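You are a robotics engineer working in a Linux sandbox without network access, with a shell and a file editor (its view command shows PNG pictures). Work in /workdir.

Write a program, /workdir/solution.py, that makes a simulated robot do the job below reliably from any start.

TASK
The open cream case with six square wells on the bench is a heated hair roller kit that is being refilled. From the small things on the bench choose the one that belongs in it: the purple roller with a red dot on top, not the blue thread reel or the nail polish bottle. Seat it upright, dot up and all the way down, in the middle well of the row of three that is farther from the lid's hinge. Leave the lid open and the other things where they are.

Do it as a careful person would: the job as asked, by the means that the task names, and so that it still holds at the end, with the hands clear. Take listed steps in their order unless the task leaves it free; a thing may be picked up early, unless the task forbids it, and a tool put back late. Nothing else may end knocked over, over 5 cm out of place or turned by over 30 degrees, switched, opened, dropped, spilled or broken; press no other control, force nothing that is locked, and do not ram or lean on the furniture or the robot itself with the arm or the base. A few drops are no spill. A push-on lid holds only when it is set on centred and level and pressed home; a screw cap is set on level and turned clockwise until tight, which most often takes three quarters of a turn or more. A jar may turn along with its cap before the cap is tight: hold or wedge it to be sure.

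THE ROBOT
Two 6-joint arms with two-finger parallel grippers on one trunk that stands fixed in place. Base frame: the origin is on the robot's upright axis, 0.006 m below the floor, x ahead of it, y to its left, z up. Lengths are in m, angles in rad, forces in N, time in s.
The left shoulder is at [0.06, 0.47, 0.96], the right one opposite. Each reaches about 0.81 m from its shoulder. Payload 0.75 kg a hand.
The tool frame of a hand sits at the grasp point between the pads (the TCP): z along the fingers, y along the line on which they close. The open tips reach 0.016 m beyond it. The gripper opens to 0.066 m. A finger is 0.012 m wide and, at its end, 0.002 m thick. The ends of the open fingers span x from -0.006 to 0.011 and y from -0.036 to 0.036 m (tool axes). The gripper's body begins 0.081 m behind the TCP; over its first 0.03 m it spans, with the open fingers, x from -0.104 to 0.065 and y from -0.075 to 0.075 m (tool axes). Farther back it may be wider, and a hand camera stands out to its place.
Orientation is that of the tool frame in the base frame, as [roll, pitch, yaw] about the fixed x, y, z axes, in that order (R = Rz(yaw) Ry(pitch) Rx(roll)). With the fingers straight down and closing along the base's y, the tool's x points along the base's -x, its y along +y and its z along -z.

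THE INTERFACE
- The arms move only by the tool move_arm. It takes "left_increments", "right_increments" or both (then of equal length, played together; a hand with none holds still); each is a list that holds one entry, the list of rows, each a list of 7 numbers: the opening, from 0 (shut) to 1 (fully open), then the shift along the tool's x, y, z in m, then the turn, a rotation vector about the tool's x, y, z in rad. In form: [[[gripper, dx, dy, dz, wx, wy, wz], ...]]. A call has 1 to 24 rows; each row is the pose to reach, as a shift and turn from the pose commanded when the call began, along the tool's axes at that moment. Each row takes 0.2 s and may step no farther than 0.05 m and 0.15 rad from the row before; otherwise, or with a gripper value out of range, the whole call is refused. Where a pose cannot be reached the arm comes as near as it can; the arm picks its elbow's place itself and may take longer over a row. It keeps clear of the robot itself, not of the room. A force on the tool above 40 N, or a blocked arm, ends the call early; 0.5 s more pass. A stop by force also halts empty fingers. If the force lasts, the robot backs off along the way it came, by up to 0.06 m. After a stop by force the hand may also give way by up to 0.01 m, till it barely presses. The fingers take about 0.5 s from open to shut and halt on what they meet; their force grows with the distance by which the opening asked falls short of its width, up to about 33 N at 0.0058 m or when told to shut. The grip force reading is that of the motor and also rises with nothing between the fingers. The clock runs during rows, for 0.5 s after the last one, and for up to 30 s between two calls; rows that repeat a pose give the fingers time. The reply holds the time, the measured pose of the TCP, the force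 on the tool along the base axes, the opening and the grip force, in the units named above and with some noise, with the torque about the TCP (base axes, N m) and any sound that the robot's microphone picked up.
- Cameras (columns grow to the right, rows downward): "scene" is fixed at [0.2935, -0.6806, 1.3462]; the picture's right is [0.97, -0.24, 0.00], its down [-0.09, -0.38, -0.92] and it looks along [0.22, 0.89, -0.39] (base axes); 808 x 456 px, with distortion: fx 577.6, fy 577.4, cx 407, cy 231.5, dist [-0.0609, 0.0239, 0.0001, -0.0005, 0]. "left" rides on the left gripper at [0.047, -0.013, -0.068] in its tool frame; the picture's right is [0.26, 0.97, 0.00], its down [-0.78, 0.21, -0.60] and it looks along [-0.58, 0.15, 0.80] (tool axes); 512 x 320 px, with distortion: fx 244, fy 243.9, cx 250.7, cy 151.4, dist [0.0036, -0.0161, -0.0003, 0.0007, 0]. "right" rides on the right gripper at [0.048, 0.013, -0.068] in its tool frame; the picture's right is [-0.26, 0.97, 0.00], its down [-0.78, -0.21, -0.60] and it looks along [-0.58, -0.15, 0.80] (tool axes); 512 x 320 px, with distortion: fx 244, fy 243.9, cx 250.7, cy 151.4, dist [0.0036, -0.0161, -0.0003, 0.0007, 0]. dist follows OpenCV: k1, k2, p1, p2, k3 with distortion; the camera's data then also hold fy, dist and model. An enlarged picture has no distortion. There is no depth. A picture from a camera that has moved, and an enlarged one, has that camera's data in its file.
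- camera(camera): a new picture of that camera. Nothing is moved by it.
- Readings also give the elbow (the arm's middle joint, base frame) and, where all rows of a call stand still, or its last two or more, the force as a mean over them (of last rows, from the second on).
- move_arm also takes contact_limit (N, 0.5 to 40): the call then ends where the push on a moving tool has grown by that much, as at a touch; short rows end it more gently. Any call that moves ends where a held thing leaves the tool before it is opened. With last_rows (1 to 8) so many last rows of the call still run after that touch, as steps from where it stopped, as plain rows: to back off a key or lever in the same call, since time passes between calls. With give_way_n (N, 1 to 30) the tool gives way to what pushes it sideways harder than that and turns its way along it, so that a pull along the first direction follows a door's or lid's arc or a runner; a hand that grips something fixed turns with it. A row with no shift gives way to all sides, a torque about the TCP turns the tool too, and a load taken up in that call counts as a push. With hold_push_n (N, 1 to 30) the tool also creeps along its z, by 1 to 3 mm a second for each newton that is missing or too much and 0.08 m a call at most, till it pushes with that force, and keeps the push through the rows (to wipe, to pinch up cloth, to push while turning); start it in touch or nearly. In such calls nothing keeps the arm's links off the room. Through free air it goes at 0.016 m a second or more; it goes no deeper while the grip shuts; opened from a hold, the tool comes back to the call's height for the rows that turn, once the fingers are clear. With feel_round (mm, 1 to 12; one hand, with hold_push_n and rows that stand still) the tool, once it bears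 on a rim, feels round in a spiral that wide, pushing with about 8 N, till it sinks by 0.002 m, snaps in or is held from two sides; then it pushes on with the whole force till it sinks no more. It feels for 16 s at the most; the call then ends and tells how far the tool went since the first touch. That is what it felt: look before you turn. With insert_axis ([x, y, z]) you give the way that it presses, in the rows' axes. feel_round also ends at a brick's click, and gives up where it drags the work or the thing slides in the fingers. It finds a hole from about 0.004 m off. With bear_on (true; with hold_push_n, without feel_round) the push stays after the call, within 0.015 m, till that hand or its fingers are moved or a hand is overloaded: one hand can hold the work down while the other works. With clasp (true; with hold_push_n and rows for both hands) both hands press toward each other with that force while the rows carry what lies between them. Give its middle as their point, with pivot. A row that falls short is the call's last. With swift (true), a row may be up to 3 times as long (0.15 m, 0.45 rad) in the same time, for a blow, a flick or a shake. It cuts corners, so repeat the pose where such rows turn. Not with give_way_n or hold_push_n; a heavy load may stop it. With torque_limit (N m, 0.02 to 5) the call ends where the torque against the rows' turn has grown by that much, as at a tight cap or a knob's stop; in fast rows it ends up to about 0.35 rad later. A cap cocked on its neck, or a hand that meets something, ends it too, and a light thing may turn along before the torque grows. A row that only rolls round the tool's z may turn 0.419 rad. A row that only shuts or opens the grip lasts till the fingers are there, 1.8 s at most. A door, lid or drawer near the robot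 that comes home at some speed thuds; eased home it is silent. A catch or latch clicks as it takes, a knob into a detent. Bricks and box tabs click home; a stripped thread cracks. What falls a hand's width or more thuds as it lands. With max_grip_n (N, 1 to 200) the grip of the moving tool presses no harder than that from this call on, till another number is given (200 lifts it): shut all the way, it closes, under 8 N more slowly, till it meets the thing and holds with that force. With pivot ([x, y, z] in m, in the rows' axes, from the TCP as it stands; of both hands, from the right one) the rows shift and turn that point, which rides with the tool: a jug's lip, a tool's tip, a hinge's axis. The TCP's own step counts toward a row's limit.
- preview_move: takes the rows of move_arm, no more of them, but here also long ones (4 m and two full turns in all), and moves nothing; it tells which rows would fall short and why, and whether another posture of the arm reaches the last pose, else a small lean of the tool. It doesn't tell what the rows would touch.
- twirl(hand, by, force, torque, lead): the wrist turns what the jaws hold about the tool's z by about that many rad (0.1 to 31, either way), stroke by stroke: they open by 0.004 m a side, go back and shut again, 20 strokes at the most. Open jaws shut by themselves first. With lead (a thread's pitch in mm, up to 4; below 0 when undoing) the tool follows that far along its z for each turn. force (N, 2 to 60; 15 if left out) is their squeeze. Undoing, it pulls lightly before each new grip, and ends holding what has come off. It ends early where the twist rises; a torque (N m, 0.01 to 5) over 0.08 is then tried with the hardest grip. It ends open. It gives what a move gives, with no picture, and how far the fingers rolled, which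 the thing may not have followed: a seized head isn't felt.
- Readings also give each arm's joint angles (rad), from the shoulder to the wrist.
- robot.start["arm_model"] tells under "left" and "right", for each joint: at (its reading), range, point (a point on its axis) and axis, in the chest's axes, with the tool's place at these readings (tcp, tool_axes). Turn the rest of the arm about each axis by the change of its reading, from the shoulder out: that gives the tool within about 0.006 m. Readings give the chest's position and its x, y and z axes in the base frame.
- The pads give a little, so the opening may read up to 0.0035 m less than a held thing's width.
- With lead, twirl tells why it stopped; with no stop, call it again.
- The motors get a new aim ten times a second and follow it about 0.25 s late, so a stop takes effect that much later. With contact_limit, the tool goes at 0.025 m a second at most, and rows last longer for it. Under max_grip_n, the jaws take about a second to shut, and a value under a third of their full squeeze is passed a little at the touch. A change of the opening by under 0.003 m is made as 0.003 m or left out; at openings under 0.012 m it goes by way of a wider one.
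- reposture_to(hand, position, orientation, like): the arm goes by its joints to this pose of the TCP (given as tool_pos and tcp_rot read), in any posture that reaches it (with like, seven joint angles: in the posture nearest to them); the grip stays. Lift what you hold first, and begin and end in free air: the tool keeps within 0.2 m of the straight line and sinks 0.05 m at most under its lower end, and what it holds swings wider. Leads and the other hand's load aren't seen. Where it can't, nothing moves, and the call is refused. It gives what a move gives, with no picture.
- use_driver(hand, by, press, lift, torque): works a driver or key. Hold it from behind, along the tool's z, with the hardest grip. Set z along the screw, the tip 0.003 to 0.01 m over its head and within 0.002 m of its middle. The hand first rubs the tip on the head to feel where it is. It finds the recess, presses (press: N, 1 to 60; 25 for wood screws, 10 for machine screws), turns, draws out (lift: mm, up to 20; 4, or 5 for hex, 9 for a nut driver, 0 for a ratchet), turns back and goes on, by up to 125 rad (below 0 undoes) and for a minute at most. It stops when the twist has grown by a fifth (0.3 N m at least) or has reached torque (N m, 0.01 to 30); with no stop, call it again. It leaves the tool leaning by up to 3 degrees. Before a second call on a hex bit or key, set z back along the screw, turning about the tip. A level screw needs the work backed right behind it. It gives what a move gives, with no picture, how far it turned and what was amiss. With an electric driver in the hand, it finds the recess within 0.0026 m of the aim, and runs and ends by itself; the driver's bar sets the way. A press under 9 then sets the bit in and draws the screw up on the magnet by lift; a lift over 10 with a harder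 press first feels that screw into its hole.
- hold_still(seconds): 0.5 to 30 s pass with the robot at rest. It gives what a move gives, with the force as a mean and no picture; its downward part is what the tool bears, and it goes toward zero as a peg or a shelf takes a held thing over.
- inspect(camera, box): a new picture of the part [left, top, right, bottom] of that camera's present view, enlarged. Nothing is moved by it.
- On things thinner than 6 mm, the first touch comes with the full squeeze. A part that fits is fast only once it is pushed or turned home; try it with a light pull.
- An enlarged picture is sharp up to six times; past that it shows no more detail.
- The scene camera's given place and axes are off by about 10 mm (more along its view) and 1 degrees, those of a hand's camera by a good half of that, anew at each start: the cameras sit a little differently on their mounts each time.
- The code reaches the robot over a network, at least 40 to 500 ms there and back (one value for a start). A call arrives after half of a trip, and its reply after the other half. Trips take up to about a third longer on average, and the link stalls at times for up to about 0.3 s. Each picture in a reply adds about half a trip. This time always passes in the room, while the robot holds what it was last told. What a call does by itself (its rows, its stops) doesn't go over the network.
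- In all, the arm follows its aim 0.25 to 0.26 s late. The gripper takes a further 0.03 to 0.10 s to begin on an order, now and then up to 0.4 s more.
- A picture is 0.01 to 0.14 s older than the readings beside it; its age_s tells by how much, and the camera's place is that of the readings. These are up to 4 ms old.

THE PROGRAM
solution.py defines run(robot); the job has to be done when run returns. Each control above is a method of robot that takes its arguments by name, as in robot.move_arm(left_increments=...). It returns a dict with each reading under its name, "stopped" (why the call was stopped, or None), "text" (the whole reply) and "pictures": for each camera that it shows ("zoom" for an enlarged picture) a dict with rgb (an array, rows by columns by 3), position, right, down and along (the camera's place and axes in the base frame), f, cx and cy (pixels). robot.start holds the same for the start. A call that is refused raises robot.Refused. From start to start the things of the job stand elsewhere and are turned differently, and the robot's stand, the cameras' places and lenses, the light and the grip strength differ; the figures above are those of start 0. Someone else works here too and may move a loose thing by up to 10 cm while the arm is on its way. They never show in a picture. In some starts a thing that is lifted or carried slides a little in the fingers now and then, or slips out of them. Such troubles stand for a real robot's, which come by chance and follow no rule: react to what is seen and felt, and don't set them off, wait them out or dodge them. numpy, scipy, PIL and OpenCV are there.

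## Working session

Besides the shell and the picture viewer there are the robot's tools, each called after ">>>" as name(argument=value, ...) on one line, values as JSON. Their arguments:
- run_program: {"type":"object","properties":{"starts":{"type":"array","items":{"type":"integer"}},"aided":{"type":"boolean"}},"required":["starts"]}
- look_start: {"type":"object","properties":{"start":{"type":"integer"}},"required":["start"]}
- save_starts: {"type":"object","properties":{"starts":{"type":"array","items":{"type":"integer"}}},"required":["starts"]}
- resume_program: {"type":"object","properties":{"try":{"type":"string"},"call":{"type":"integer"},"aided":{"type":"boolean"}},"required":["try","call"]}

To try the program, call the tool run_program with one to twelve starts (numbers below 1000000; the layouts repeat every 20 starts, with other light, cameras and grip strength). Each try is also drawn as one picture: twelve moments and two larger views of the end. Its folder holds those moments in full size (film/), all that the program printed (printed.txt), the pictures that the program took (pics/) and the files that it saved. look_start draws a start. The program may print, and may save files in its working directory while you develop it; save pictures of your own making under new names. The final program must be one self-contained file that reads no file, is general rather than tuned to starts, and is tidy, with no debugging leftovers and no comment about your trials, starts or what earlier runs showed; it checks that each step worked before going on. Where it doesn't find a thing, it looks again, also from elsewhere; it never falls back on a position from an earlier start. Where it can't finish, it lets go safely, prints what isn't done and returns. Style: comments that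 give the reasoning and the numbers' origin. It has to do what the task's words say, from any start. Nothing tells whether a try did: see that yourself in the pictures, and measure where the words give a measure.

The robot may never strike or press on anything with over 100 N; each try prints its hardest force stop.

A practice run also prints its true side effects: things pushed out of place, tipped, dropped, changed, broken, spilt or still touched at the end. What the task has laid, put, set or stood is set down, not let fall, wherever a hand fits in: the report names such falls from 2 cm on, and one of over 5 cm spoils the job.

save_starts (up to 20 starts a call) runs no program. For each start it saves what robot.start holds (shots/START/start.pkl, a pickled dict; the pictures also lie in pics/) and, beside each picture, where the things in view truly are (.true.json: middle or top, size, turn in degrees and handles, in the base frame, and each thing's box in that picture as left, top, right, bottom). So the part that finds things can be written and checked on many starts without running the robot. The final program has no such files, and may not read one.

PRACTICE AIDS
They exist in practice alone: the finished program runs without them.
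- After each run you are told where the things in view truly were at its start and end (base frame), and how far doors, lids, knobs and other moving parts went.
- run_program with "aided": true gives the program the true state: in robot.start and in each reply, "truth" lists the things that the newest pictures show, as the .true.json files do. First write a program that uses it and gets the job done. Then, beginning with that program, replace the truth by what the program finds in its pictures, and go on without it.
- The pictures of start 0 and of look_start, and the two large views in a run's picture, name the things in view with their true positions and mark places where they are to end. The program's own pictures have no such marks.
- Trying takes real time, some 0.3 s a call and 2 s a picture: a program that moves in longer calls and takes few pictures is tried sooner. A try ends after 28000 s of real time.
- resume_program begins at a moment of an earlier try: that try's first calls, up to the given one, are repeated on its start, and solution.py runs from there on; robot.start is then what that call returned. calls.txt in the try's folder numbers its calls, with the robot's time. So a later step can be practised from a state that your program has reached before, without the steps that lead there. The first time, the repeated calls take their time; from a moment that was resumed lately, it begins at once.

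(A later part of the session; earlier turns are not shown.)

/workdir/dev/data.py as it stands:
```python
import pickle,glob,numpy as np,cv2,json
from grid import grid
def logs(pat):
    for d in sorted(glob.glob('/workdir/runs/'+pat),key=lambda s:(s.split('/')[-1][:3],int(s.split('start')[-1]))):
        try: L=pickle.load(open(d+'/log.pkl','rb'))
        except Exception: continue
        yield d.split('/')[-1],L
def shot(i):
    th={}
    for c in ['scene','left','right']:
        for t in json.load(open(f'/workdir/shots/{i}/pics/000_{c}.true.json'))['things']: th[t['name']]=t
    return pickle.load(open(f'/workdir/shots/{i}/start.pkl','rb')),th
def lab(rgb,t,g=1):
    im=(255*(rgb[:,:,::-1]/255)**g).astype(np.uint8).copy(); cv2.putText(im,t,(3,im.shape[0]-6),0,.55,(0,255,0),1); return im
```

```bash
cd /workdir && cat src/e_job.py; cat build.sh dev/trace.py dev/ov.py
```

```text
# ---------------------------------------------------------------- the job

def levelled(case):
    return Pose(case.pos, turn(bearing(case.rot[:, 0]) * UP))


def same_case(one, other):
    """Two sightings may differ by what a hand's misread direction, up to 6 degrees, does to each."""
    distance, angle = one.gap(other)
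    return distance < 0.06 and angle < 15 * DEG


def hand_twist(sightings):
    """How a hand is turned from its reading, from pairs of (tool pose, case as seen from there).

    With the right turn the case is level in all sightings, and at one place.
    """
    def misfit(twist):
        cases = [tool.turned(twist) @ tool.inverse() @ case for tool, case in sightings]
        return np.hstack([twist / (3 * DEG)] + [case.z[:2] / DEG for case in cases]
                         + [(case.pos - cases[-1].pos) / 0.004 for case in cases])

    return least_squares(misfit, np.zeros(3)).x


def is_seated(roller):
    """For a roller in the case frame. It has 7 mm of play; on a divider it would be 14 mm up or lean by 19 degrees."""
    off = roller.pos - WELL
    return np.abs(off[:2]).max() < 0.012 and abs(off[2]) < 0.006 and stands(roller)


class Job:
    GOOD_CASE = 0.68    # a right fit has 0.75 to 0.95 of its outline on edges, a wrong one under 0.6

    def __init__(self, robot):
        self.robot = robot
        self.arms = [Arm(robot, side) for side in ("left", "right")]
        self.arm = self.arms[0]     # the one at work
        self.seater = None          # the one nearer to the case
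        self.layout = None
        self.roller_place = None    # where the roller was last seen or left
        self.seen_close = set()     # the small things that a hand's camera has seen whole
        self.calibrated = set()

    # ---- looking

    def nearest_arm(self, place):
        return min(self.arms, key=lambda arm: np.linalg.norm(place - arm.shoulder))

    def withdraw(self, arm):
        pose = easy_pose(arm, self.layout.case.pos, 0.3, self.layout.bench + 0.22)
        if np.linalg.norm(arm.pose.pos - self.layout.case.pos) < np.linalg.norm(pose.pos - self.layout.case.pos) - 0.02 \
                or np.linalg.norm((arm.pose.pos - arm.shoulder)[:2]) > 0.4:
            arm.move(pose)

    def view(self, arm, target, distance, swing=0.0):
        """Bring a hand's camera to a target, with the other arm out of the way; None if it cannot get there."""
        pose = viewing_pose(arm, self.layout, target, distance, swing)
        if pose is None:
            return None
        self.withdraw(self.arms[arm is self.arms[0]])
        self.arm = arm
        arm.asked_opening = FULL_OPENING
        arm.move(pose)
        return arm.look()

    def note_others(self, view):
        """Keep the places of the reel and the bottle, which the hands must stay clear of."""
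        for name, (place, whole) in spot_things(view, self.layout.case).items():
            if name != "roller" and whole and np.linalg.norm(place - view.pose.pos) < 0.4:
                self.layout.others[name] = place
                self.seen_close.add(name)

    def first_glimpses(self):
        """Pictures to look for the case in: from where the hands are, then turning each arm across the front."""
        for arm in self.arms:
            yield arm, arm.look()
        for side, arm in product((0.0, 0.5, -0.5), self.arms):
            arm.move(easy_pose(arm, np.array([0.5, side, 0.0]), 0.33, arm.shoulder[2] + 0.125))
            yield arm, arm.look()

    def survey_case(self):
        """Find the case, and by two views of it that agree, how the seating hand is misread."""
        for arm, view in self.first_glimpses():
            fit = search_case(view)
            case = view.pose @ fit.pose
            seater = self.nearest_arm(case.pos)
            sightings = [(arm.pose, case)] if arm is seater and fit.share > self.GOOD_CASE else []
            for distance, swing in ((0.19, 0), (0.27, 20), (0.19, -20)):
                if fit.share < 0.5:
                    break
                self.layout = Layout(levelled(case), self.layout.others if self.layout else {})
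                view = self.view(seater, case.pos, distance, swing * DEG)
                if view is None:
                    continue
                fit = search_case(view)
                if fit.share > self.GOOD_CASE:
                    case = view.pose @ fit.pose
                    sightings = [seen for seen in sightings if same_case(seen[1], case)] + [(seater.pose, case)]
                if len(sightings) > 1:
                    seater.calibrate(seater.pose.turned(hand_twist(sightings)))
                    view.pose = seater.camera
                    self.seater, self.layout.case = seater, levelled(view.pose @ fit.pose)
                    self.calibrated.add(seater)
                    self.note_others(view)
                    return
        raise Trouble("the case was not found")

    def ready(self, arm):
        """Before the second arm works, match its readings to the first one's by a look at the case."""
        if arm not in self.calibrated:
            self.calibrated.add(arm)
            view = self.view(arm, self.layout.case.pos, 0.19)
            fit = view and fit_case(view, view.pose.inverse() @ self.layout.case, (0.02, 5 * DEG))
            if fit and fit.share > self.GOOD_CASE:
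                view.pose = self.layout.case @ fit.pose.inverse()
                arm.calibrate(view.pose @ arm.mount.pose)
                self.note_others(view)
        return arm

    def places_to_look(self, name):
        """Where a small thing may be: where the scene camera shows it, then all over the bench near the case."""
        if name == "roller" and self.roller_place is not None:
            yield self.roller_place
        for hands_away in (False, True):
            for arm in self.arms if hands_away else ():
                self.withdraw(arm)
            seen = spot_things(View(self.robot.camera(camera="scene")["pictures"]["scene"]), self.layout.case)
            if name in seen:
                yield seen[name][0]
        inward = -np.sign(self.layout.case.inverse()(self.seater.shoulder)[1])
        for x, y in ((-0.16, 0.18), (-0.02, 0.2), (-0.16, 0.0), (-0.1, 0.35), (0.08, 0.3), (-0.2, -0.15), (0, 0)):
            yield self.layout.case((x, inward * y, -CASE_HEIGHT))

    def locate_others(self):
        for name in Layout.SHAPES:
            for place in islice(self.places_to_look(name), 0 if name in self.seen_close else 4):
                view = self.view(self.ready(self.nearest_arm(place)), place + 0.03 * UP, 0.16)
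                if view:
                    self.note_others(view)
                if name in self.seen_close:
                    break

    def see_roller(self, arm, place):
        """The roller's pose from a close look near a place, or None if it is not there."""
        for swing in (0, 0, 35, -35, 60):
            view = self.view(self.ready(arm), place + 0.03 * UP, 0.16, swing * DEG)
            seen = spot_things(view, self.layout.case) if view else {}
            if "roller" not in seen:
                return None
            aimed_at, place = place, seen["roller"][0]
            fit = search_roller(view, place + 0.027 * UP)
            sense = dot_sense(view, fit.pose) if fit else 0
            if sense:
                view.hide(fit.pose, Roller.SOLIDS)
                self.note_others(view)
                roller = view.pose @ fit.pose
                middle, axis = roller(Roller.MIDDLE), sense * roller.z
                if abs(axis[2]) > np.cos(10 * DEG):
                    axis = np.sign(axis[2]) * UP
                if np.linalg.norm(place - aimed_at) < 0.08:
                    self.roller_place = middle - Roller.MIDDLE
                    return Roller.placed(middle, axis)
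        return None

    def locate_roller(self):
        """The roller's pose, as the hand then at work sees it."""
        for place in self.places_to_look("roller"):
            # Up to 0.7 m the seating arm can take the roller itself.
            near = np.linalg.norm((place - self.seater.shoulder)[:2]) < 0.7
            roller = self.see_roller(self.seater if near else self.nearest_arm(place), place)
            if roller:
                return roller
        raise Trouble("the roller was not found")

    def seated(self):
        """Whether one picture from above shows the roller, dot up, at the bottom of its well."""
        for swing in (0, 20):
            view = self.view(self.seater, self.layout.case.pos, 0.19, swing * DEG)
            case = view.pose.inverse() @ self.layout.case
            roller = fit_roller(view, case @ upright(WELL), (0.02, 15 * DEG), 0.018)
            dot_up = dot_sense(view, roller.pose) > 0
            view.hide(roller.pose, Roller.SOLIDS)
            case = fit_case(view, case, (0.008, 2 * DEG))
            if roller.share > 0.55 and case.share > self.GOOD_CASE:
                return dot_up and is_seated(case.pose.inverse() @ roller.pose)
        return False

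    # ---- handling

    def held_roller(self, view, hold):
        """The roller in the tool frame, looked at anew, since it may slide in the fingers."""
        if not self.arm.holds():
            raise Trouble("the roller is not in the fingers")
        mount = self.arm.mount.pose
        fit = fit_roller(view, mount @ hold, (0.01, 3 * DEG), 0.012)
        return mount.inverse() @ fit.pose if fit.share > 0.4 else hold

    def pick(self, take, roller):
        """Take the roller, correcting by pictures on the way in; returns its pose in the tool frame."""
        arm, goal = self.arm, take.pose
        arm.asked_opening = take.opening
        arm.move(backed_off(goal, CLEAR), backed_off(goal, APPROACH))
        for look in range(5):
            view = arm.look()
            fit = fit_roller(view, view.pose.inverse() @ roller, (0.02, 3 * DEG), 0.018)
            shift = (view.pose @ fit.pose)(Roller.MIDDLE) - roller(Roller.MIDDLE)
            if fit.share < 0.4 or fit.seen < 0.25 or np.linalg.norm(shift) > 0.018:
                raise Trouble("the roller is no longer where it was")
            goal, roller = goal.shifted(shift), view.pose @ fit.pose
            if arm.pose.gap(goal)[0] < 0.002 + 0.001 * look:
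                arm.grip(0.0)
                return self.held_roller(arm.look(), goal.inverse() @ roller)
            arm.move(*([backed_off(goal, 0.7 * APPROACH)] if look == 0 else []), goal, step=0.012)
        raise Trouble("the fingers did not get round the roller")

    def carry(self, hold, end, least_lift):
        """Carry the roller to above the tool pose `end`."""
        arm = self.arm
        if stands(arm.pose @ hold):
            points = np.vstack([hand_points(arm.side, 2 * ROLLER_RADIUS), *map(hold, Roller.SOLIDS)])
            arm.move(*carry_route(self.layout, points, arm.pose, end, least_lift))
        else:   # a wide turn needs room, and goes by the unrolled wrist to stay within its range
            between = easy_pose(arm, end.pos, 0.52, self.layout.bench + 0.15)
            arm.move(backed_off(arm.pose, CLEAR), between, backed_off(end, CLEAR), end.shifted(least_lift * UP))

    def release(self, opening):
        self.arm.grip(opening)
        self.arm.move(backed_off(self.arm.pose, APPROACH), backed_off(self.arm.pose, CLEAR), step=0.015)

    def set_down(self, hold, put, surface):
        """Lower the roller till it rests on the surface. The arm is soft, so aiming 2 mm deeper does no harm."""
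        arm = self.arm
        for _ in range(5):
            hold = self.held_roller(arm.look(), hold)
            gap = Roller.lowest(arm.pose @ hold) - surface
            if gap < 0.001:
                self.roller_place = (arm.pose @ hold)(Roller.MIDDLE) - Roller.MIDDLE
                return
            arm.move(Pose(np.r_[put.pos[:2], arm.pose.pos[2] - gap - 0.002], put.rot), step=0.008)
        raise Trouble("the roller did not come down on the bench")

    def seat(self, hold):
        """Steer the roller's foot to above the well, into it, and onto its floor, by roller and case in one picture."""
        arm, case = self.arm, self.layout.case
        for look in range(12):
            view = arm.look()
            hold = self.held_roller(view, hold)
            view.hide(arm.mount.pose @ hold, Roller.SOLIDS)
            fit = fit_case(view, view.pose.inverse() @ case, (0.006, 1.5 * DEG))
            if fit.share > 0.55:    # the hand's shadow dulls the edges
                case = view.pose @ fit.pose
            elif look == 0:
                raise CaseLost("the well is not where it was")
            roller = arm.pose @ hold
            x, y, height = case.inverse()(roller.pos) - WELL
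            # Each look allows a little more of the 6.5 mm of play, in case friction keeps the arm from settling.
            centred = max(abs(x), abs(y)) < min(0.002 + 0.0004 * look, 0.004)
            inside = height < WELL_DEPTH - 0.004 and max(abs(x), abs(y)) < 0.01
            if inside and height < 0.001 + 0.0002 * look:
                return
            aim = -0.002 if inside else 0.004 if centred and look > 0 else WELL_DEPTH + 0.008
            rot = turn_onto(roller.z, case.z) if look == 0 else np.eye(3)
            goal = Pose(case(WELL + aim * UP), rot @ roller.rot) @ hold.inverse()
            rise = goal.pos[2] - arm.pose.pos[2]
            arm.move(*([arm.pose.shifted(rise * UP)] if rise > 0.005 else []), goal, step=0.008)
        raise Trouble("the roller did not go down into the well")

    def choose_transfer(self, patience):
        """Find the roller and plan its next trip, which the hand that makes it must have seen itself."""
        roller = self.locate_roller()
        for may_switch in (True, False):
            spots = free_spots(self.seater, self.layout, roller(Roller.MIDDLE))
            plans = [plan_transfer(arm, self.seater, self.layout, roller, spots)
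                     for arm in (self.arms if may_switch else [self.arm])]
            plan = min(filter(None, plans), key=lambda plan: plan.cost - patience * plan.seats, default=None)
            if plan is None:
                raise Trouble("no hand can get at the roller")
            if plan.arm is self.arm:
                return plan, roller
            roller = self.see_roller(plan.arm, self.roller_place)
            if roller is None:
                raise Trouble("the roller is no longer where it was")

    def transfer(self, plan, roller):
        hold = self.pick(plan.take, roller)
        taken_at = self.arm.pose
        # The roller's foot gives the bench's height best, unless it stood on something.
        surface = Roller.lowest(taken_at @ hold)
        try:
            if plan.seats:
                self.carry(hold, plan.put.pose, WELL_DEPTH + 0.017)
                self.seat(hold)
                self.roller_place = self.layout.case(WELL)
            else:
                self.carry(hold, plan.put.pose, 0.02)
                self.set_down(hold, plan.put.pose, min(surface, self.layout.bench + 0.003))
        except Trouble:
            self.roller_place = np.r_[self.arm.pose.pos[:2], self.layout.bench]
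            if self.arm.holds():
                self.carry(hold, taken_at, 0.02)
                self.set_down(hold, taken_at, surface)
            raise
        self.release(plan.put.opening)

    def stand_back(self):
        """After trouble: free the working hand and raise it above the things on the bench."""
        arm = self.arm
        if arm.holds():
            arm.grip(0.056)
        if self.layout and arm.pose.pos[2] < self.layout.bench + 0.14:
            arm.move(backed_off(arm.pose, 0.08), step=0.015)

    def do(self):
        """Work until the roller is seen seated; returns None then, or else the last trouble."""
        trouble, trips = CaseLost("the case was not found"), 0
        for _ in range(14):
            try:
                if trouble:
                    self.stand_back()
                if isinstance(trouble, CaseLost) or self.seater is None:
                    self.survey_case()
                    self.locate_others()
                trouble = None
                plan, roller = self.choose_transfer(4 * trips)
                if not is_seated(self.layout.case.inverse() @ roller):
                    self.transfer(plan, roller)
                    trips += 1
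                if plan.seats and self.seated():
                    self.withdraw(self.seater)
                    return None
            except (Trouble, self.robot.Refused) as error:
                print(f"Starting over: {error}.")
                trouble = error
        return trouble or "the roller did not end in its well"


def run(robot):
    job = Job(robot)
    trouble = job.do()
    if trouble:
        with suppress(Trouble, robot.Refused):
            job.stand_back()
        print(f"Not done: the roller is not seated in its well ({trouble}).")
    else:
        print("The roller is seated in the front middle well.")
#!/bin/sh
cd /workdir; cat src/*.py > solution.py
[ "$1" = final ] || cat dev/trace.py >> solution.py
python -c "import solution"; rm -rf __pycache__

# ---- development tracing (not part of the final program)
import pickle as _pk, time as _tm, traceback as _tb
_LOG=[]; _TXT=[]; _JOB=[]
np.set_printoptions(linewidth=200,suppress=True,precision=1)
def _say(*a): _TXT.append(' '.join(' '.join(map(str,a)).split()))
def _wrap(owner,name,after):
    f=owner[name] if isinstance(owner,dict) else getattr(owner,name)
    def g(*a,**k):
        _D.append(name)
        try: r=f(*a,**k)
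        except Trouble as e: _say('!',name,e); raise
        finally: _D.pop()
        after(r,*a,**k); return r
    if isinstance(owner,dict): owner[name]=g
    else: setattr(owner,name,g)
_D=[]
def _P(p): return (p.pos,p.rot)
def _vo(v,arm,pic):
    _LOG.append(dict(tag='/'.join(_D),cam=arm.side,pic=pic,pose=_P(v.pose),mount=_P(arm.mount.pose),opening=arm.opening,fits=[])); v.n=len(_LOG)-1
def _ft(kind):
    def h(f,v,*a):
        if _D and _D[-1].startswith('search'): return
        if f is None: _say('#%d'%v.n,kind,'None'); return
        _LOG[v.n]['fits'].append((kind,_P(f.pose),f.share)); w=v.pose@f.pose; x=''
        if kind=='case' and _LOG[v.n]['fits'][0][0]=='roller': r=f.pose.inverse()@Pose(*_LOG[v.n]['fits'][0][1]); x='OFF %s %s'%((r.pos-WELL)*1000,r.z[:2]/DEG)
        _say('#%d'%v.n,_D[-1:],kind,'%.2f %.2f'%(f.share,f.seen),w.pos*1000,w.z[:2]/DEG,x)
    return h
def _mv(r,arm,*g,**k): _say(' move',arm.side[0],(g[-1].pos*1000).astype(int),'t%d'%(angle_between(-UP,g[-1].z)/DEG),'s%d'%(arm.stretch(g[-1])*1000),'err',(arm.pose.pos-g[-1].pos)*1000)
_wrap(Arm,'view_of',_vo); _wrap(Arm,'move',_mv)
_wrap(Arm,'calibrate',lambda r,a,p:_say('CAL',a.side,a.shift.pos*1000,rotvec_of(a.twist.rot)/DEG,'mount %.2f'%a.mount.share))
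_wrap(Arm,'grip',lambda r,a,o:_say('GRIP',a.side,o,a.opening))
for _n in('search_case','fit_case','search_roller','fit_roller'): _wrap(globals(),_n,_ft(_n.split('_')[1]))
_wrap(globals(),'spot_things',lambda r,v,c:_say('#%s'%getattr(v,'n','scene'),'spot',*['%s%s%s'%(n,(p[:2]*1000).astype(int),'' if w else '?') for n,(p,w) in r.items()]))
for _n in('pick','seat','set_down','carry','seated','see_roller','survey_case','ready'): _wrap(Job,_n,lambda *a,**k:None)
_wrap(Job,'choose_transfer',lambda r,j,*a:_say('PLAN',r[0].arm.side,'seats' if r[0].seats else 'bench','%.1f+%.1f'%(r[0].take.cost,r[0].put.cost),'t%d'%(angle_between(-UP,r[0].take.pose.z)/DEG),r[0].take.opening,(r[0].put.pose.pos*1000).astype(int),{n:(p[:2]*1000).astype(int).tolist() for n,p in j.layout.others.items()}))
_run=run
def run(robot):
    try: _run(robot)
    finally:
        _pk.dump(_LOG,open('log.pkl','wb')); open('trace.txt','w').write('\n'.join(_TXT)+'\n')
from load import *
ims=[]
for a in sys.argv[3:]:
    n,ks=a.split(':'); L=lget(n.replace('_','_start'))
    for k in map(int,ks.split(',')):
        e=L[k]; v=lview(e); im=lab(v.rgb,f'{n} #{k} {e["tag"]}',.8)
        for kind,p,s in e['fits']: draw(im,v,(Case if kind=='case' else Roller)(v),Pose(*p),(0,255,255) if kind=='case' else (0,255,0))
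        ims.append(im)
grid(ims,int(sys.argv[1]),'a.png',int(sys.argv[2]))
```

```bash
cd /workdir && cat runs/007_start25/trace.txt | cut -c1-170 | head -90; cat dev/load.py
```

```text
#2 ['survey_case'] case 0.79 1.00 [574.4 146.9 903.1] [ 0.6 -0.7]
move r [ 252 -239 1065] t11 s396 err [-2. -1. 0.7]
move l [ 456 188 1045] t5 s548 err [ 0.5 -0.1 -5.6]
#3 ['survey_case'] case 0.93 0.87 [577.1 140.8 904.3] [0.7 0.3]
CAL left [0. 0. 0.] [ 0.1 -0.5 1.7] mount 1.00
#3 spot reel[425 5] roller[642 -34]
#scene spot bottle[443 -81] reel[436 21] roller[646 -16]
move l [ 312 307 1067] t11 s399 err [0.3 3.4 4.7]
move r [439 21 968] t35 s534 err [ 0.3 0.8 -6.4]
#4 ['ready'] case 0.75 0.89 [581.9 143.6 906. ] [-1.5 0.2]
CAL right [-8.1 -1.7 2.7] [0.1 0.8 2.5] mount 1.00
#4 spot bottle[590 435]? roller[635 -36]?
move r [ 353 -136 997] t5 s490 err [-1.8 0.7 -1.4]
#5 spot bottle[ 443 -102] reel[430 9] roller[657 -30]
#scene spot bottle[443 -81] reel[436 22] roller[646 -16]
move r [498 -92 970] t25 s532 err [ 1.5 -0.5 0.4]
#6 spot roller[640 -29]
#6 ['see_roller'] roller 0.78 1.00 [629.5 -35. 850.9] [1.3 1.4]
#6 spot
PLAN right bench 2.6+9.0 t54 0.066 [446 92 898] {'reel': [430, 9], 'bottle': [443, -102]}
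move r [595 -62 945] t54 s524 err [ 0.6 0.5 -0.2]
#7 ['pick'] roller 0.68 0.62 [627.8 -26.1 850.1] [ 1.4 -0.3]
move r [625 -28 901] t54 s562 err [-0.6 -0.8 1.3]
#8 ['pick'] roller 0.89 0.79 [626.6 -27.9 852.3] [1.6 0.7]
GRIP right 0.0 0.0395
#9 ['pick'] roller 0.92 0.63 [626.9 -27.9 852.1] [2. 1.2]
move r [446 92 987] t54 s540 err [-0.8 1. -2.2]
#10 ['set_down'] roller 0.82 0.44 [448.1 96.8 925.1] [0.9 1.2]
move r [446 92 908] t54 s526 err [2.8 0.1 4.1]
#11 ['set_down'] roller 0.84 0.45 [452.1 97.9 853.7] [ 0.3 -1.5]
move r [446 92 907] t54 s526 err [2.8 0.1 4.8]
#12 ['set_down'] roller 0.87 0.44 [452.2 98. 853.8] [-0. -2.2]
move r [446 92 908] t54 s526 err [ 2.8 -0. 4.7]
#13 ['set_down'] roller 0.85 0.44 [452.5 98.1 854. ] [-0.4 -2.4]
move r [446 92 907] t54 s526 err [ 1.9 -0.4 4.8]
#14 ['set_down'] roller 0.86 0.44 [451.3 97.6 854. ] [-0. -2.2]
move r [446 92 907] t54 s526 err [ 1.1 -0.1 4.8]
! set_down the roller did not come down on the bench
move r [625 -29 972] t54 s572 err [ -6.4 0.1 -27.9]
#15 ['set_down'] roller 0.88 0.43 [619.4 -28. 885.3] [3.9 1.7]
move r [625 -29 910] t54 s562 err [1. 1.5 1.7]
#16 ['set_down'] roller 0.93 0.43 [630.3 -23.8 852.9] [ 0.4 -1.3]
move r [625 -29 908] t54 s562 err [ 0.6 -0.7 3. ]
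#17 ['set_down'] roller 0.91 0.42 [629.4 -26.1 852.8] [ 0.8 -1.4]
GRIP right 0.056 0.0555
move r [584 -65 969] t54 s519 err [-0.4 -1.2 -9.3]
move r [489 -97 989] t20 s547 err [ 0.1 -2.2 4.6]
#18 spot roller[639 -32]
#18 ['see_roller'] roller 0.80 1.00 [633. -36. 849.4] [1.1 1.4]
#18 spot
PLAN right bench 2.8+9.0 t54 0.066 [446 92 898] {'reel': [430, 9], 'bottle': [443, -102]}
move r [599 -64 944] t54 s526 err [0.2 1.4 0.8]
#19 ['pick'] roller 0.68 0.62 [629.9 -25.1 850.5] [ 1.2 -0.5]
move r [627 -27 901] t54 s564 err [-1.6 1.4 -1.7]
#20 ['pick'] roller 0.89 0.83 [627.9 -27.9 851.9] [1.8 0.8]
move r [625 -29 902] t54 s561 err [ 0.4 -0.6 -10.1]
#21 ['pick'] roller 0.82 0.95 [627.9 -27.9 852.1] [1.6 0.6]
move r [625 -30 903] t54 s561 err [-0.7 -0.5 -1. ]
#22 ['pick'] roller 0.87 0.82 [628.3 -27.3 852.1] [1.8 0.9]
GRIP right 0.0 0.0395
#23 ['pick'] roller 0.90 0.69 [627.8 -28.3 851.9] [2.2 1.3]
move r [446 92 987] t54 s540 err [-2.8 -1.1 6.4]
#24 ['set_down'] roller 0.88 0.58 [447. 95.8 939.5] [0.3 1.2]
move r [446 92 902] t54 s525 err [ 1.9 -0.2 4.2]
#25 ['set_down'] roller 0.88 0.58 [451.3 97.5 853.1] [0.9 0.4]
move r [446 92 902] t54 s525 err [ 2.6 -0.6 4.4]
#26 ['set_down'] roller 0.88 0.59 [451.8 96.7 853. ] [1.5 1. ]
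move r [446 92 903] t54 s525 err [2.5 0.1 4.1]
#27 ['set_down'] roller 0.83 0.59 [451.7 97.1 853. ] [1.8 1.7]
move r [446 92 903] t54 s525 err [2.5 0.1 3.8]
#28 ['set_down'] roller 0.85 0.59 [451.7 97. 853. ] [1.6 1.6]
move r [446 92 903] t54 s525 err [2.4 0.4 3.7]
! set_down the roller did not come down on the bench
move r [624 -31 966] t54 s570 err [ -5.2 -0.1 -20.7]
#29 ['set_down'] roller 0.86 0.49 [621.8 -28.8 887.6] [4.3 2.5]
move r [624 -31 909] t54 s561 err [2.1 1.8 1.2]
#30 ['set_down'] roller 0.93 0.49 [631.2 -25.7 852.1] [2.1 1.2]
GRIP right 0.056 0.0555
move r [584 -63 969] t54 s519 err [ -0.9 -0.6 -12.9]
move r [491 -95 988] t20 s550 err [-0.8 0.3 6.4]
#31 spot roller[641 -30]
#31 ['see_roller'] roller 0.78 1.00 [634.2 -34.1 849.4] [1.4 1.3]
#31 spot
PLAN right bench 3.1+9.0 t54 0.066 [446 92 898] {'reel': [430, 9], 'bottle': [443, -102]}
move r [600 -62 944] t54 s528 err [-1. -1. -0.8]
#32 ['pick'] roller 0.67 0.65 [632.7 -22.7 850.7] [ 1. -0.5]
move r [630 -25 901] t54 s567 err [-0.8 1.2 -0.9]
#33 ['pick'] roller 0.86 0.80 [629.9 -25.9 852.5] [1.5 0.6]
move r [627 -27 903] t54 s564 err [ 0.6 -1. -11.3]
#34 ['pick'] roller 0.82 0.98 [630. -25.8 852.1] [1.6 0.6]
import glob,sys,time
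exec(''.join(open(f).read() for f in sorted(glob.glob('/workdir/src/*.py'))))
from data import *
np.set_printoptions(linewidth=200,suppress=True,precision=1)
def draw(im,view,shape,pose,col=(0,255,0)):
    o=shape.outline(pose.inverse().pos)
    for u in view.project(pose(o[:,:3])):
        if np.abs(u).max()<3000: cv2.circle(im,tuple((u*16).round().astype(int)),10,col,-1,cv2.LINE_AA,4)
    return im
def start_tool(s,h): return Pose(np.array(s[h+'_tool_pos']),Rotation.from_euler('xyz',s[h+'_tcp_rot']).as_matrix())
_C={}
def cam_of(i,h):
    import os
    if not _C and os.path.exists('cams.pkl'): _C.update(pickle.load(open('cams.pkl','rb')))
    if (i,h) not in _C:
        s,_=shot(i); v=View(s['pictures'][h]); p=find_tool(v,v.pose.inverse()@start_tool(s,h),.066).pose; _C[i,h]=(p.pos,p.rot); pickle.dump(_C,open('cams.pkl','wb'))
    return Pose(*_C[i,h])
def hview(i,h,pic,tool,opening):
    v=View(pic); t=cam_of(i,h); v.pose=tool@t.inverse(); v.tool=tool
    v.hide(t,Fingers(v,opening).solids())
    return v
def eview(n,e): return hview(int(n.split('start')[1]),e['cam'],e['pic'],Pose(*e['tool']),e['opening'])
def tcase(T): c=T['heated roller set']; return Pose(np.array(c['centre'])+[0,0,.029],turn(UP*(c['yaw']+90)*DEG))
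def perr(p,t): return np.r_[(p.pos-t.pos)*1000,rotvec_of(p.rot@t.rot.T)/DEG]
def lev(p,tool): R=turn_onto(p.z,UP); return Pose(tool.pos+R@(p.pos-tool.pos),R@p.rot)
def lview(e):
    v=View(e['pic']); v.pose=Pose(*e['pose']); v.hide(Pose(*e['mount']),Fingers(v,e['opening']).solids()); return v
def lget(n): return pickle.load(open(glob.glob(f'/workdir/runs/{n}/log.pkl')[0],'rb'))
```

```bash
cd /workdir/dev && python ov.py 3 1500 007_25:6,9,10,11,14,15; ls ../runs/007_start25 ../runs/007_start25/film; cat ../runs/007_start25/printed.txt; python - <<'E'
from load import *
s,T=shot(5)
for k,v in T.items(): print(k,v)
E
```

```text
../runs/007_start25:
calls.txt
film
film.png
log.pkl
pics
printed.txt
solution.py
trace.txt

../runs/007_start25/film:
00_0s.png
01_21s.png
02_42s.png
03_61s.png
04_83s.png
05_105s.png
06_132s.png
07_158s.png
08_187s.png
09_224s.png
10_264s.png
11_301s.png
Starting over: the roller did not come down on the bench.
Starting over: the roller did not come down on the bench.
Starting over: the roller did not come down on the bench.
Starting over: the roller did not come down on the bench.
The roller is seated in the front middle well.
hair roller {'name': 'hair roller', 'centre': [0.639, -0.029, 0.883], 'size': [0.042, 0.042, 0.064], 'yaw': 26.0, 'tilt': 0, 'foot_top_z': [0.851, 0.915], 'box': [329, 221, 365, 267]}
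roller set front middle well {'name': 'roller set front middle well', 'top': [0.548, 0.131, 0.895], 'size': [0.052, 0.053], 'yaw': -84.0}
lid {'name': 'lid', 'centre': [0.443, -0.101, 0.901], 'size': [0.015, 0.015, 0.032], 'yaw': -174.0, 'tilt': 0, 'foot_top_z': [0.885, 0.917], 'box': [281, 168, 294, 191]}
nail polish bottle {'name': 'nail polish bottle', 'centre': [0.443, -0.101, 0.868], 'size': [0.028, 0.028, 0.034], 'yaw': -174.0, 'tilt': 0, 'foot_top_z': [0.851, 0.885], 'box': [274, 151, 296, 176]}
thread reel {'name': 'thread reel', 'centre': [0.431, 0.008, 0.871], 'size': [0.03, 0.029, 0.04], 'yaw': -174.0, 'tilt': 0, 'foot_top_z': [0.851, 0.891]}
roller set switch {'name': 'roller set switch', 'centre': [0.513, 0.067, 0.877], 'handles': [[0.509, 0.066, 0.883]], 'moves': 'turns', 'axis': [-0.11, 0.99, 0.0], 'pivot': [0.515, 0.067, 0.877], 'now': -0.0, 'shut_open': [0.0, 16.0]}
heated roller set {'name': 'heated roller set', 'centre': [0.579, 0.134, 0.88], 'size': [0.2, 0.14, 0.058], 'yaw': -84.0, 'tilt': 0, 'foot_top_z': [0.851, 0.909], 'box': [379, 143, 524, 255]}
polishing brush {'name': 'polishing brush', 'centre': [0.576, 0.35, 0.976], 'moves': 'turns', 'axis': [0.11, -0.99, 0.0], 'pivot': [0.573, 0.375, 0.976], 'now': 0.0, 'shut_open': [0.0, 360.0]}
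shoe polisher switch {'name': 'shoe polisher switch', 'centre': [0.486, 0.466, 0.951], 'handles': [[0.481, 0.466, 0.96]], 'moves': 'turns', 'axis': [-0.11, 0.99, 0.0], 'pivot': [0.488, 0.467, 0.951], 'now': -0.0, 'shut_open': [0.0, 16.0]}
shoe duster {'name': 'shoe duster', 'centre': [0.584, -0.224, 0.854], 'corners': [[0.464, -0.303, 0.854], [0.718, -0.267, 0.856], [0.704, -0.136, 0.856], [0.45, -0.171, 0.854]], 'top_z': 0.856, 'own_corners': [[0.704, -0.136, 0.856], [0.45, -0.171, 0.854], [0.464, -0.303, 0.854], [0.718, -0.267, 0.856]], 'lies_open': 1.0, 'box': [175, 171, 292, 271]}
heated roller set lid {'name': 'heated roller set lid', 'centre': [0.707, 0.148, 0.976], 'handles': [[0.681, 0.145, 1.059]], 'moves': 'turns', 'axis': [-0.11, 0.99, 0.0], 'pivot': [0.65, 0.142, 0.91], 'now': 98.0, 'shut_open': [0.0, 100.0], 'box': [396, 254, 528, 328]}
shoe polisher {'name': 'shoe polisher', 'centre': [0.569, 0.42, 0.968], 'size': [0.27, 0.2, 0.233], 'yaw': -84.0, 'tilt': 0, 'foot_top_z': [0.851, 1.084]}
```

View /workdir/dev/a.png

```text
read_image /workdir/dev/a.png failed: ret.returncode=1, ret.stderr=b'convert: the picture is 4500x1874 pixels; each side may be at most 4096\n'
```

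```bash
cd /workdir/dev && cat grid.py; python ov.py 3 512 007_25:6,9,10,11,14,15
```

```text
import sys,cv2,numpy as np
def grid(ims,cols,out,w=None):
    if w: ims=[cv2.resize(i,(w,int(i.shape[0]*w/i.shape[1])),interpolation=cv2.INTER_AREA if w<i.shape[1] else cv2.INTER_CUBIC) for i in ims]
    H=max(i.shape[0] for i in ims);W=max(i.shape[1] for i in ims)
    rows=-(-len(ims)//cols); c=np.zeros((rows*H,cols*W,3),np.uint8)
    for k,i in enumerate(ims): c[k//cols*H:k//cols*H+i.shape[0],k%cols*W:k%cols*W+i.shape[1]]=i
    cv2.imwrite(out,c)
if __name__=='__main__':
    ims=[]
    for f in sys.argv[4:]:
        i=cv2.imread(f); cv2.putText(i,f.split('/')[-1][:-4],(3,14),0,.5,(0,255,0),1); ims.append(i)
    grid(ims,int(sys.argv[2]),sys.argv[1],int(sys.argv[3]))
```

View /workdir/dev/a.png

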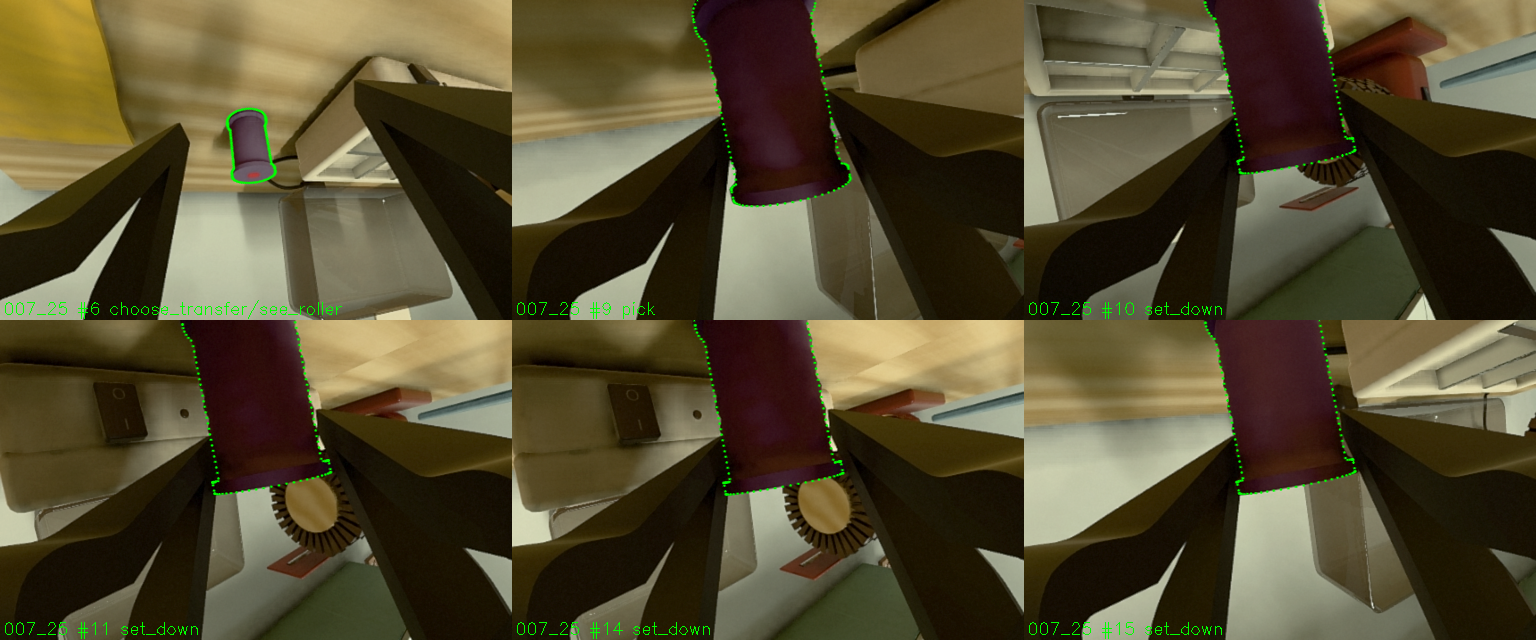

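```bash
cd /workdir && sed -n 18,60p runs/007_start25/calls.txt | cut -c1-220; echo; grep -h "move" runs/007_*/trace.txt runs/006_*/trace.txt | python -c "
import sys,re,numpy as np
R=[]
for l in sys.stdin:
    m=re.match(r'move (\w) \[(.*?)\] t(\d+) s(\d+) err \[(.*?)\]',l.strip())
    if m: R.append([int(m[3]),int(m[4]),*map(float,m[5].split())])
R=np.array(R)
for a,b in((0,450),(450,500),(500,530),(530,545),(545,555),(555,565),(565,575),(575,600)):
    k=(R[:,1]>=a)&(R[:,1]<b); print(a,b,k.sum(),np.percentile(R[k,4],[0,5,25,50,75,95,100]).round(1) if k.any() else '')
"
```

```text
18 36.4 s move_arm
19 36.6 s camera
20 41.6 s move_arm
21 41.9 s camera
22 45.0 s move_arm
23 45.3 s camera
24 46.6 s move_arm
25 46.9 s camera
26 48.2 s move_arm
27 48.4 s camera
28 49.7 s move_arm
29 50.0 s camera
30 51.3 s move_arm
31 55.5 s move_arm
32 55.8 s camera
33 58.0 s move_arm
34 58.2 s camera
35 59.7 s move_arm
36 60.0 s camera
37 61.3 s move_arm
38 63.4 s move_arm
39 65.5 s move_arm
40 65.8 s camera
41 70.4 s move_arm
42 70.6 s camera
43 72.9 s move_arm
44 73.2 s camera
45 74.6 s move_arm
46 74.8 s camera
47 76.1 s move_arm
48 76.4 s camera
49 78.2 s move_arm
50 78.4 s camera
51 83.1 s move_arm
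52 83.4 s camera
53 86.9 s move_arm
54 87.2 s camera
55 88.5 s move_arm
56 88.8 s camera
57 90.1 s move_arm
58 90.3 s camera
59 91.6 s move_arm
60 91.8 s camera

0 450 96 [-150.8   -2.8    0.8    2.6    3.9    5.4   12.1]
450 500 72 [-6.7 -5.6 -2.6 -0.6  1.6  5.7  6.3]
500 530 107 [-17.6  -8.8  -3.2   0.3   3.9   6.3  42. ]
530 545 167 [-18.8  -9.5  -4.8  -0.4   1.8   4.3  12.9]
545 555 104 [-20.1 -15.   -3.2  -0.2   2.3   4.9   8.2]
555 565 42 [-12.  -10.   -4.9  -1.    0.8   3.    3.7]
565 575 27 [-40.2 -27.   -5.7   0.5   3.1  11.2  11.3]
575 600 5 [-19.4 -16.3  -3.7  -2.2  -1.6  -0.    0.4]
```

```bash
cd /workdir && cat runs/007_start29/trace.txt | cut -c1-150 | head -50; echo ......; cat runs/007_start30/trace.txt | cut -c1-170 | head -100
```

```text
#2 ['survey_case'] case 0.86 0.90 [572.3 128.8 907. ] [0.6 1.1]
move r [ 255 -242 1068] t11 s399 err [-0.9 -1.1 0.1]
move l [ 445 178 1039] t9 s526 err [-1.4 -0.3 -3.1]
#3 ['survey_case'] case 0.86 0.93 [573.9 121.2 908.9] [0.6 1.5]
CAL left [0. 0. 0.] [-0.9 -0.3 2.7] mount 0.98
#3 spot reel[410 1]
#scene spot bottle[ 403 -103] roller[546 -62] reel[403 4]
move l [ 306 300 1072] t12 s402 err [ 0.7 -0.4 2.7]
move r [439 7 988] t29 s548 err [-0.4 0.1 -5. ]
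#4 ['ready'] case 0.77 0.93 [577.8 110.4 908.7] [0.2 0.2]
CAL right [0.1 0.5 0.7] [-1.3 -0.3 -2.2] mount 0.99
#4 spot roller[549 -47]?
move r [ 315 -162 1002] t5 s453 err [-0.8 -0.5 2.5]
#5 spot bottle[ 417 -104] reel[415 7] roller[560 -39]
#scene spot bottle[ 403 -104] reel[403 4] roller[541 -78]
move r [ 439 -130 993] t9 s527 err [-0.1 1.3 -2.6]
#6 spot reel[409 7]? roller[550 -42]
#6 ['see_roller'] roller 0.87 1.00 [543.8 -47.4 853.3] [1.1 0.9]
#6 spot reel[409 7]?
PLAN right bench 0.1+7.9 t35 0.066 [432 74 896] {'reel': [415, 7], 'bottle': [417, -104]}
move r [522 -65 950] t35 s523 err [-0.2 0.4 -0.7]
#7 ['pick'] roller 0.92 0.71 [543.7 -44.6 852. ] [0.3 0.1]
move r [542 -45 896] t35 s537 err [ 0.5 -0.3 -0.9]
#8 ['pick'] roller 0.86 0.88 [543.6 -44.3 852.9] [0.2 0.2]
GRIP right 0.0 0.0397
#9 ['pick'] roller 0.91 0.67 [545.4 -44.7 853.8] [1.5 0. ]
move r [432 74 981] t35 s576 err [-0.6 -1.1 -2.2]
#10 ['set_down'] roller 0.82 0.70 [433.1 73.1 936.8] [0.9 2.4]
move r [432 74 894] t35 s554 err [-0.8 0. 2.2]
#11 ['set_down'] roller 0.77 0.67 [432.5 74.7 853.8] [2.6 2.7]
GRIP right 0.066 0.0655
move r [403 32 994] t35 s532 err [ 1.9 -0.9 -7.9]
move r [ 257 -244 1072] t11 s401 err [-0.5 -3.1 5.3]
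move l [ 345 133 1004] t5 s490 err [ 0. 1.8 -5. ]
#12 spot bottle[ 424 -106]? reel[413 5]
#scene spot roller[420 65]
move l [ 334 124 1002] t5 s488 err [ 1. -0.4 -1.7]
#13 spot bottle[ 414 -103] reel[413 6]
move l [ 306 300 1072] t12 s402 err [-0.6 0.8 4.2]
#scene spot bottle[ 403 -104] roller[420 64]
move l [ 334 124 1002] t5 s488 err [-0.8 0.2 -5.5]
#14 spot bottle[ 414 -104] reel[414 5]
move l [331 16 993] t9 s546 err [ 2.3 1.2 -0.6]
#15 spot reel[414 9] bottle[ 413 -102]
move l [ 306 300 1072] t12 s402 err [-1.7 -1.2 3.1]
move r [ 451 -133 993] t9 s534 err [-1.4 0.4 -5.8]
#16 spot reel[410 7]?
move r [ 257 -244 1072] t11 s401 err [-0.8 -0.8 3.9]
move l [ 323 171 1002] t5 s452 err [-0.3 2.8 -4.3]
#17 spot bottle[ 427 -107]? reel[415 5]
......
#2 ['survey_case'] case 0.88 0.81 [565.1 66.7 919. ] [-6.4 -2.6]
move l [ 432 134 1037] t15 s524 err [ 0.5 0.1 -4.5]
#3 ['survey_case'] case 0.89 0.86 [551. 88.7 901.1] [-6. -5.1]
CAL left [0. 0. 0.] [ 3.2 4.8 -7.9] mount 0.99
#3 spot bottle[ 382 -115] roller[605 -72]
#scene spot reel[406 -48] bottle[ 403 -153] roller[ 640 -106]
move l [ 297 286 1050] t11 s370 err [-0.2 1.5 3.6]
move r [411 -6 980] t25 s536 err [ 1.5 -2.5 -17.5]
#4 ['ready'] case 0.65 0.87 [538.3 94.7 896.5] [1. 0.3]
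move r [ 322 -113 980] t5 s478 err [-1.6 0.1 -0.1]
#5 spot reel[381 -13] bottle[ 395 -130]
#scene spot bottle[ 403 -153] reel[405 -48] roller[ 640 -106]
move r [ 523 -150 960] t15 s546 err [ 0.2 -1.5 -0.2]
#6 spot roller[631 -81]
#6 ['see_roller'] roller 0.91 1.00 [616.2 -90.6 838.1] [2.5 0.5]
#6 spot
PLAN right bench 1.0+8.9 t40 0.066 [398 47 882] {'bottle': [395, -130], 'reel': [381, -13]}
move r [ 588 -106 941] t40 s530 err [-0.8 0.1 -0.9]
#7 ['pick'] roller 0.99 0.87 [ 624.5 -101.1 838.9] [0.6 1.7]
move r [ 622 -101 890] t40 s551 err [0.5 0.3 1.4]
#8 ['pick'] roller 0.87 1.00 [ 624. -101.6 840.4] [0.7 1.7]
GRIP right 0.0 0.0402
#9 ['pick'] roller 0.91 0.75 [ 625.6 -100.1 841.3] [0.1 0. ]
! move the right arm was stopped: stopped in row 7 (right hand): the held thing left the tool; the commanded pose is now the measured one
! carry the right arm was stopped: stopped in row 7 (right hand): the held thing left the tool; the commanded pose is now the measured one
move r [ 516 -111 1014] t39 s499 err [-0.1 0.7 -5.6]
move r [ 452 -132 980] t5 s546 err [ 0.8 -0.4 4.9]
#10 spot roller[605 -73]
#10 ['see_roller'] roller 0.97 1.00 [592.4 -78.8 836.4] [ 3.1 -0.2]
#10 spot
PLAN right bench 0.1+9.0 t35 0.066 [398 47 874] {'bottle': [395, -130], 'reel': [381, -13]}
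move r [571 -97 933] t35 s536 err [-1.5 -0. -1.8]
#11 ['pick'] roller 0.96 1.00 [600.9 -92.5 840.1] [0.9 1.4]
move r [600 -92 884] t35 s551 err [-0.5 2.3 0. ]
#12 ['pick'] roller 0.86 1.00 [601. -93.6 841.5] [0.3 1.3]
move r [599 -94 885] t35 s551 err [ 0.9 0.3 -4.9]
#13 ['pick'] roller 0.90 1.00 [601.1 -93.7 840.9] [1.2 1.8]
move r [600 -93 884] t35 s551 err [-1.6 -0.7 -4.5]
#14 ['pick'] roller 0.90 1.00 [601. -93.6 840.9] [1.8 2.3]
move r [600 -93 884] t35 s551 err [-1.4 -2.8 -3.9]
#15 ['pick'] roller 0.88 1.00 [600.6 -93.8 840.9] [1.4 1.9]
GRIP right 0.0 0.0406
#16 ['pick'] roller 0.89 0.89 [601.9 -94.7 841.5] [1.4 2.1]
move r [398 47 941] t35 s524 err [ 0.3 -1.3 6.3]
#17 ['set_down'] roller 0.26 0.83 [403.8 50.7 895.9] [-0.5 1.1]
move r [398 47 872] t35 s509 err [ 5.6 9.8 42. ]
#18 ['set_down'] roller 0.40 0.73 [412.8 65.9 855.9] [-5.2 -3.7]
move r [398 47 872] t35 s509 err [ 6. 10. 41.9]
#19 ['set_down'] roller 0.40 0.73 [413.4 66.7 855.5] [-5.5 -4.5]
! move the right arm was stopped: stopped in row 3 (right hand): the force on the tool passed its limit at 40 N (the readings are from after the stop); the commanded pose
! set_down the right arm was stopped: stopped in row 3 (right hand): the force on the tool passed its limit at 40 N (the readings are from after the stop); the commanded 
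move r [599 -95 952] t34 s566 err [-1.2 0.6 -3.1]
#20 ['set_down'] roller 0.97 0.63 [598.7 -96.8 878.8] [4.3 4.8]
move r [599 -95 911] t34 s556 err [2.6 0.4 2. ]
#21 ['set_down'] roller 0.85 0.64 [603.3 -97.3 843. ] [4.1 5.3]
GRIP right 0.056 0.0563
move r [ 574 -118 983] t34 s543 err [ 0.1 0.2 -9.4]
move r [ 491 -143 973] t15 s530 err [ 0.4 -0.4 0.9]
#22 spot roller[608 -78]
#22 ['see_roller'] roller 0.92 1.00 [595.7 -85.4 837.1] [2.5 0.4]
#22 spot
PLAN right bench 0.1+9.0 t35 0.066 [398 47 874] {'bottle': [395, -130], 'reel': [381, -13]}
move r [ 574 -103 934] t35 s535 err [-0. -0.6 5.8]
#23 ['pick'] roller 0.97 0.89 [602.6 -95.3 840.6] [0.3 1.3]
move r [601 -95 884] t35 s551 err [-0.8 0.9 -1.6]
#24 ['pick'] roller 0.84 1.00 [602.6 -95.9 841.4] [-0. 1.1]
move r [601 -96 885] t35 s550 err [-0.8 1.3 -3.2]
#25 ['pick'] roller 0.83 1.00 [602.4 -96. 841.4] [0.2 1.1]
GRIP right 0.0 0.04
#26 ['pick'] roller 0.87 0.85 [601.3 -95.1 841.6] [0.6 0.8]
! move the right arm was stopped: stopped in row 5 (right hand): the held thing left the tool; the commanded pose is now the measured one
! carry the right arm was stopped: stopped in row 5 (right hand): the held thing left the tool; the commanded pose is now the measured one
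move r [ 565 -120 1015] t35 s545 err [ 3.4 0.1 -15. ]
move r [ 486 -141 970] t9 s544 err [0.7 0.3 2.6]
#27 spot roller[600 -67]
#27 ['see_roller'] roller 0.90 1.00 [585.9 -75.9 838.6] [2.8 0.4]
#27 spot
PLAN right bench 0.1+8.9 t35 0.066 [398 47 874] {'bottle': [395, -130], 'reel': [381, -13]}
move r [565 -94 936] t35 s533 err [-0.5 -0.5 4.4]
#28 ['pick'] roller 0.96 0.90 [594.9 -86.7 840.1] [0.5 1.3]
move r [593 -87 884] t35 s549 err [-1.1 -0.3 -2. ]
#29 ['pick'] roller 0.85 1.00 [594.7 -87.3 841.3] [0.4 1.3]
move r [593 -87 885] t35 s549 err [ 1.3 -0.1 1.1]
#30 ['pick'] roller 0.91 1.00 [594.9 -87. 841.2] [0.1 1. ]
GRIP right 0.0 0.0397
#31 ['pick'] roller 0.93 0.74 [596.5 -88. 841.7] [-0.1 0.1]
! move the right arm was stopped: stopped in row 8 (right hand): the held thing left the tool; the commanded pose is now the measured one
! carry the right arm was stopped: stopped in row 8 (right hand): the held thing left the tool; the commanded pose is now the measured one
move r [ 487 -90 1015] t34 s508 err [ 0.6 -0.4 -5.3]
move r [ 419 -115 980] t5 s534 err [ 1.2 -0.7 4.1]
#32 spot reel[374 -18] roller[559 -41]
#32 ['see_roller'] roller 0.75 1.00 [557. -71.7 856.3] [11.7 56.1]
#32 spot reel[374 -18]
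PLAN right bench 31.4+65.2 t27 0.056 [410 -78 856] {'bottle': [395, -130], 'reel': [374, -18]}
move r [544 -50 916] t27 s563 err [-1. 1.9 -1.3]
#33 ['pick'] roller 0.78 1.00 [564.5 -82.4 863.2] [12.7 55.9]
move r [570 -48 867] t27 s574 err [-0.2 -0.6 0.5]
#34 ['pick'] roller 0.76 1.00 [564.7 -83.7 864.7] [12.4 55.8]
GRIP right 0.0 0.0398
#35 ['pick'] roller 0.81 0.88 [565.5 -83.2 864.5] [12.2 55.9]
```

```bash
cd /workdir/dev && python - <<'E'
from load import *
for i in (9,10,11):
  s,T=shot(i)
  print(i,[(k,T[k]['centre']) for k in ('hair roller','thread reel','nail polish bottle','heated roller set') if k in T], T['heated roller set']['yaw'])
E
python ov.py 4 450 007_29:12,13 007_30:2,3,4,5,16,17,18,19,32,35
```

```text
9 [('hair roller', [0.545, -0.046, 0.887]), ('thread reel', [0.414, 0.006, 0.875]), ('nail polish bottle', [0.414, -0.104, 0.872]), ('heated roller set', [0.574, 0.116, 0.884])] -90.0
10 [('hair roller', [0.622, -0.095, 0.873]), ('thread reel', [0.385, -0.024, 0.861]), ('nail polish bottle', [0.39, -0.134, 0.858]), ('heated roller set', [0.541, 0.092, 0.87])] -88.0
11 [('hair roller', [0.664, -0.065, 0.884]), ('thread reel', [0.387, -0.032, 0.872]), ('nail polish bottle', [0.395, -0.142, 0.869]), ('heated roller set', [0.54, 0.088, 0.881])] -86.0
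```

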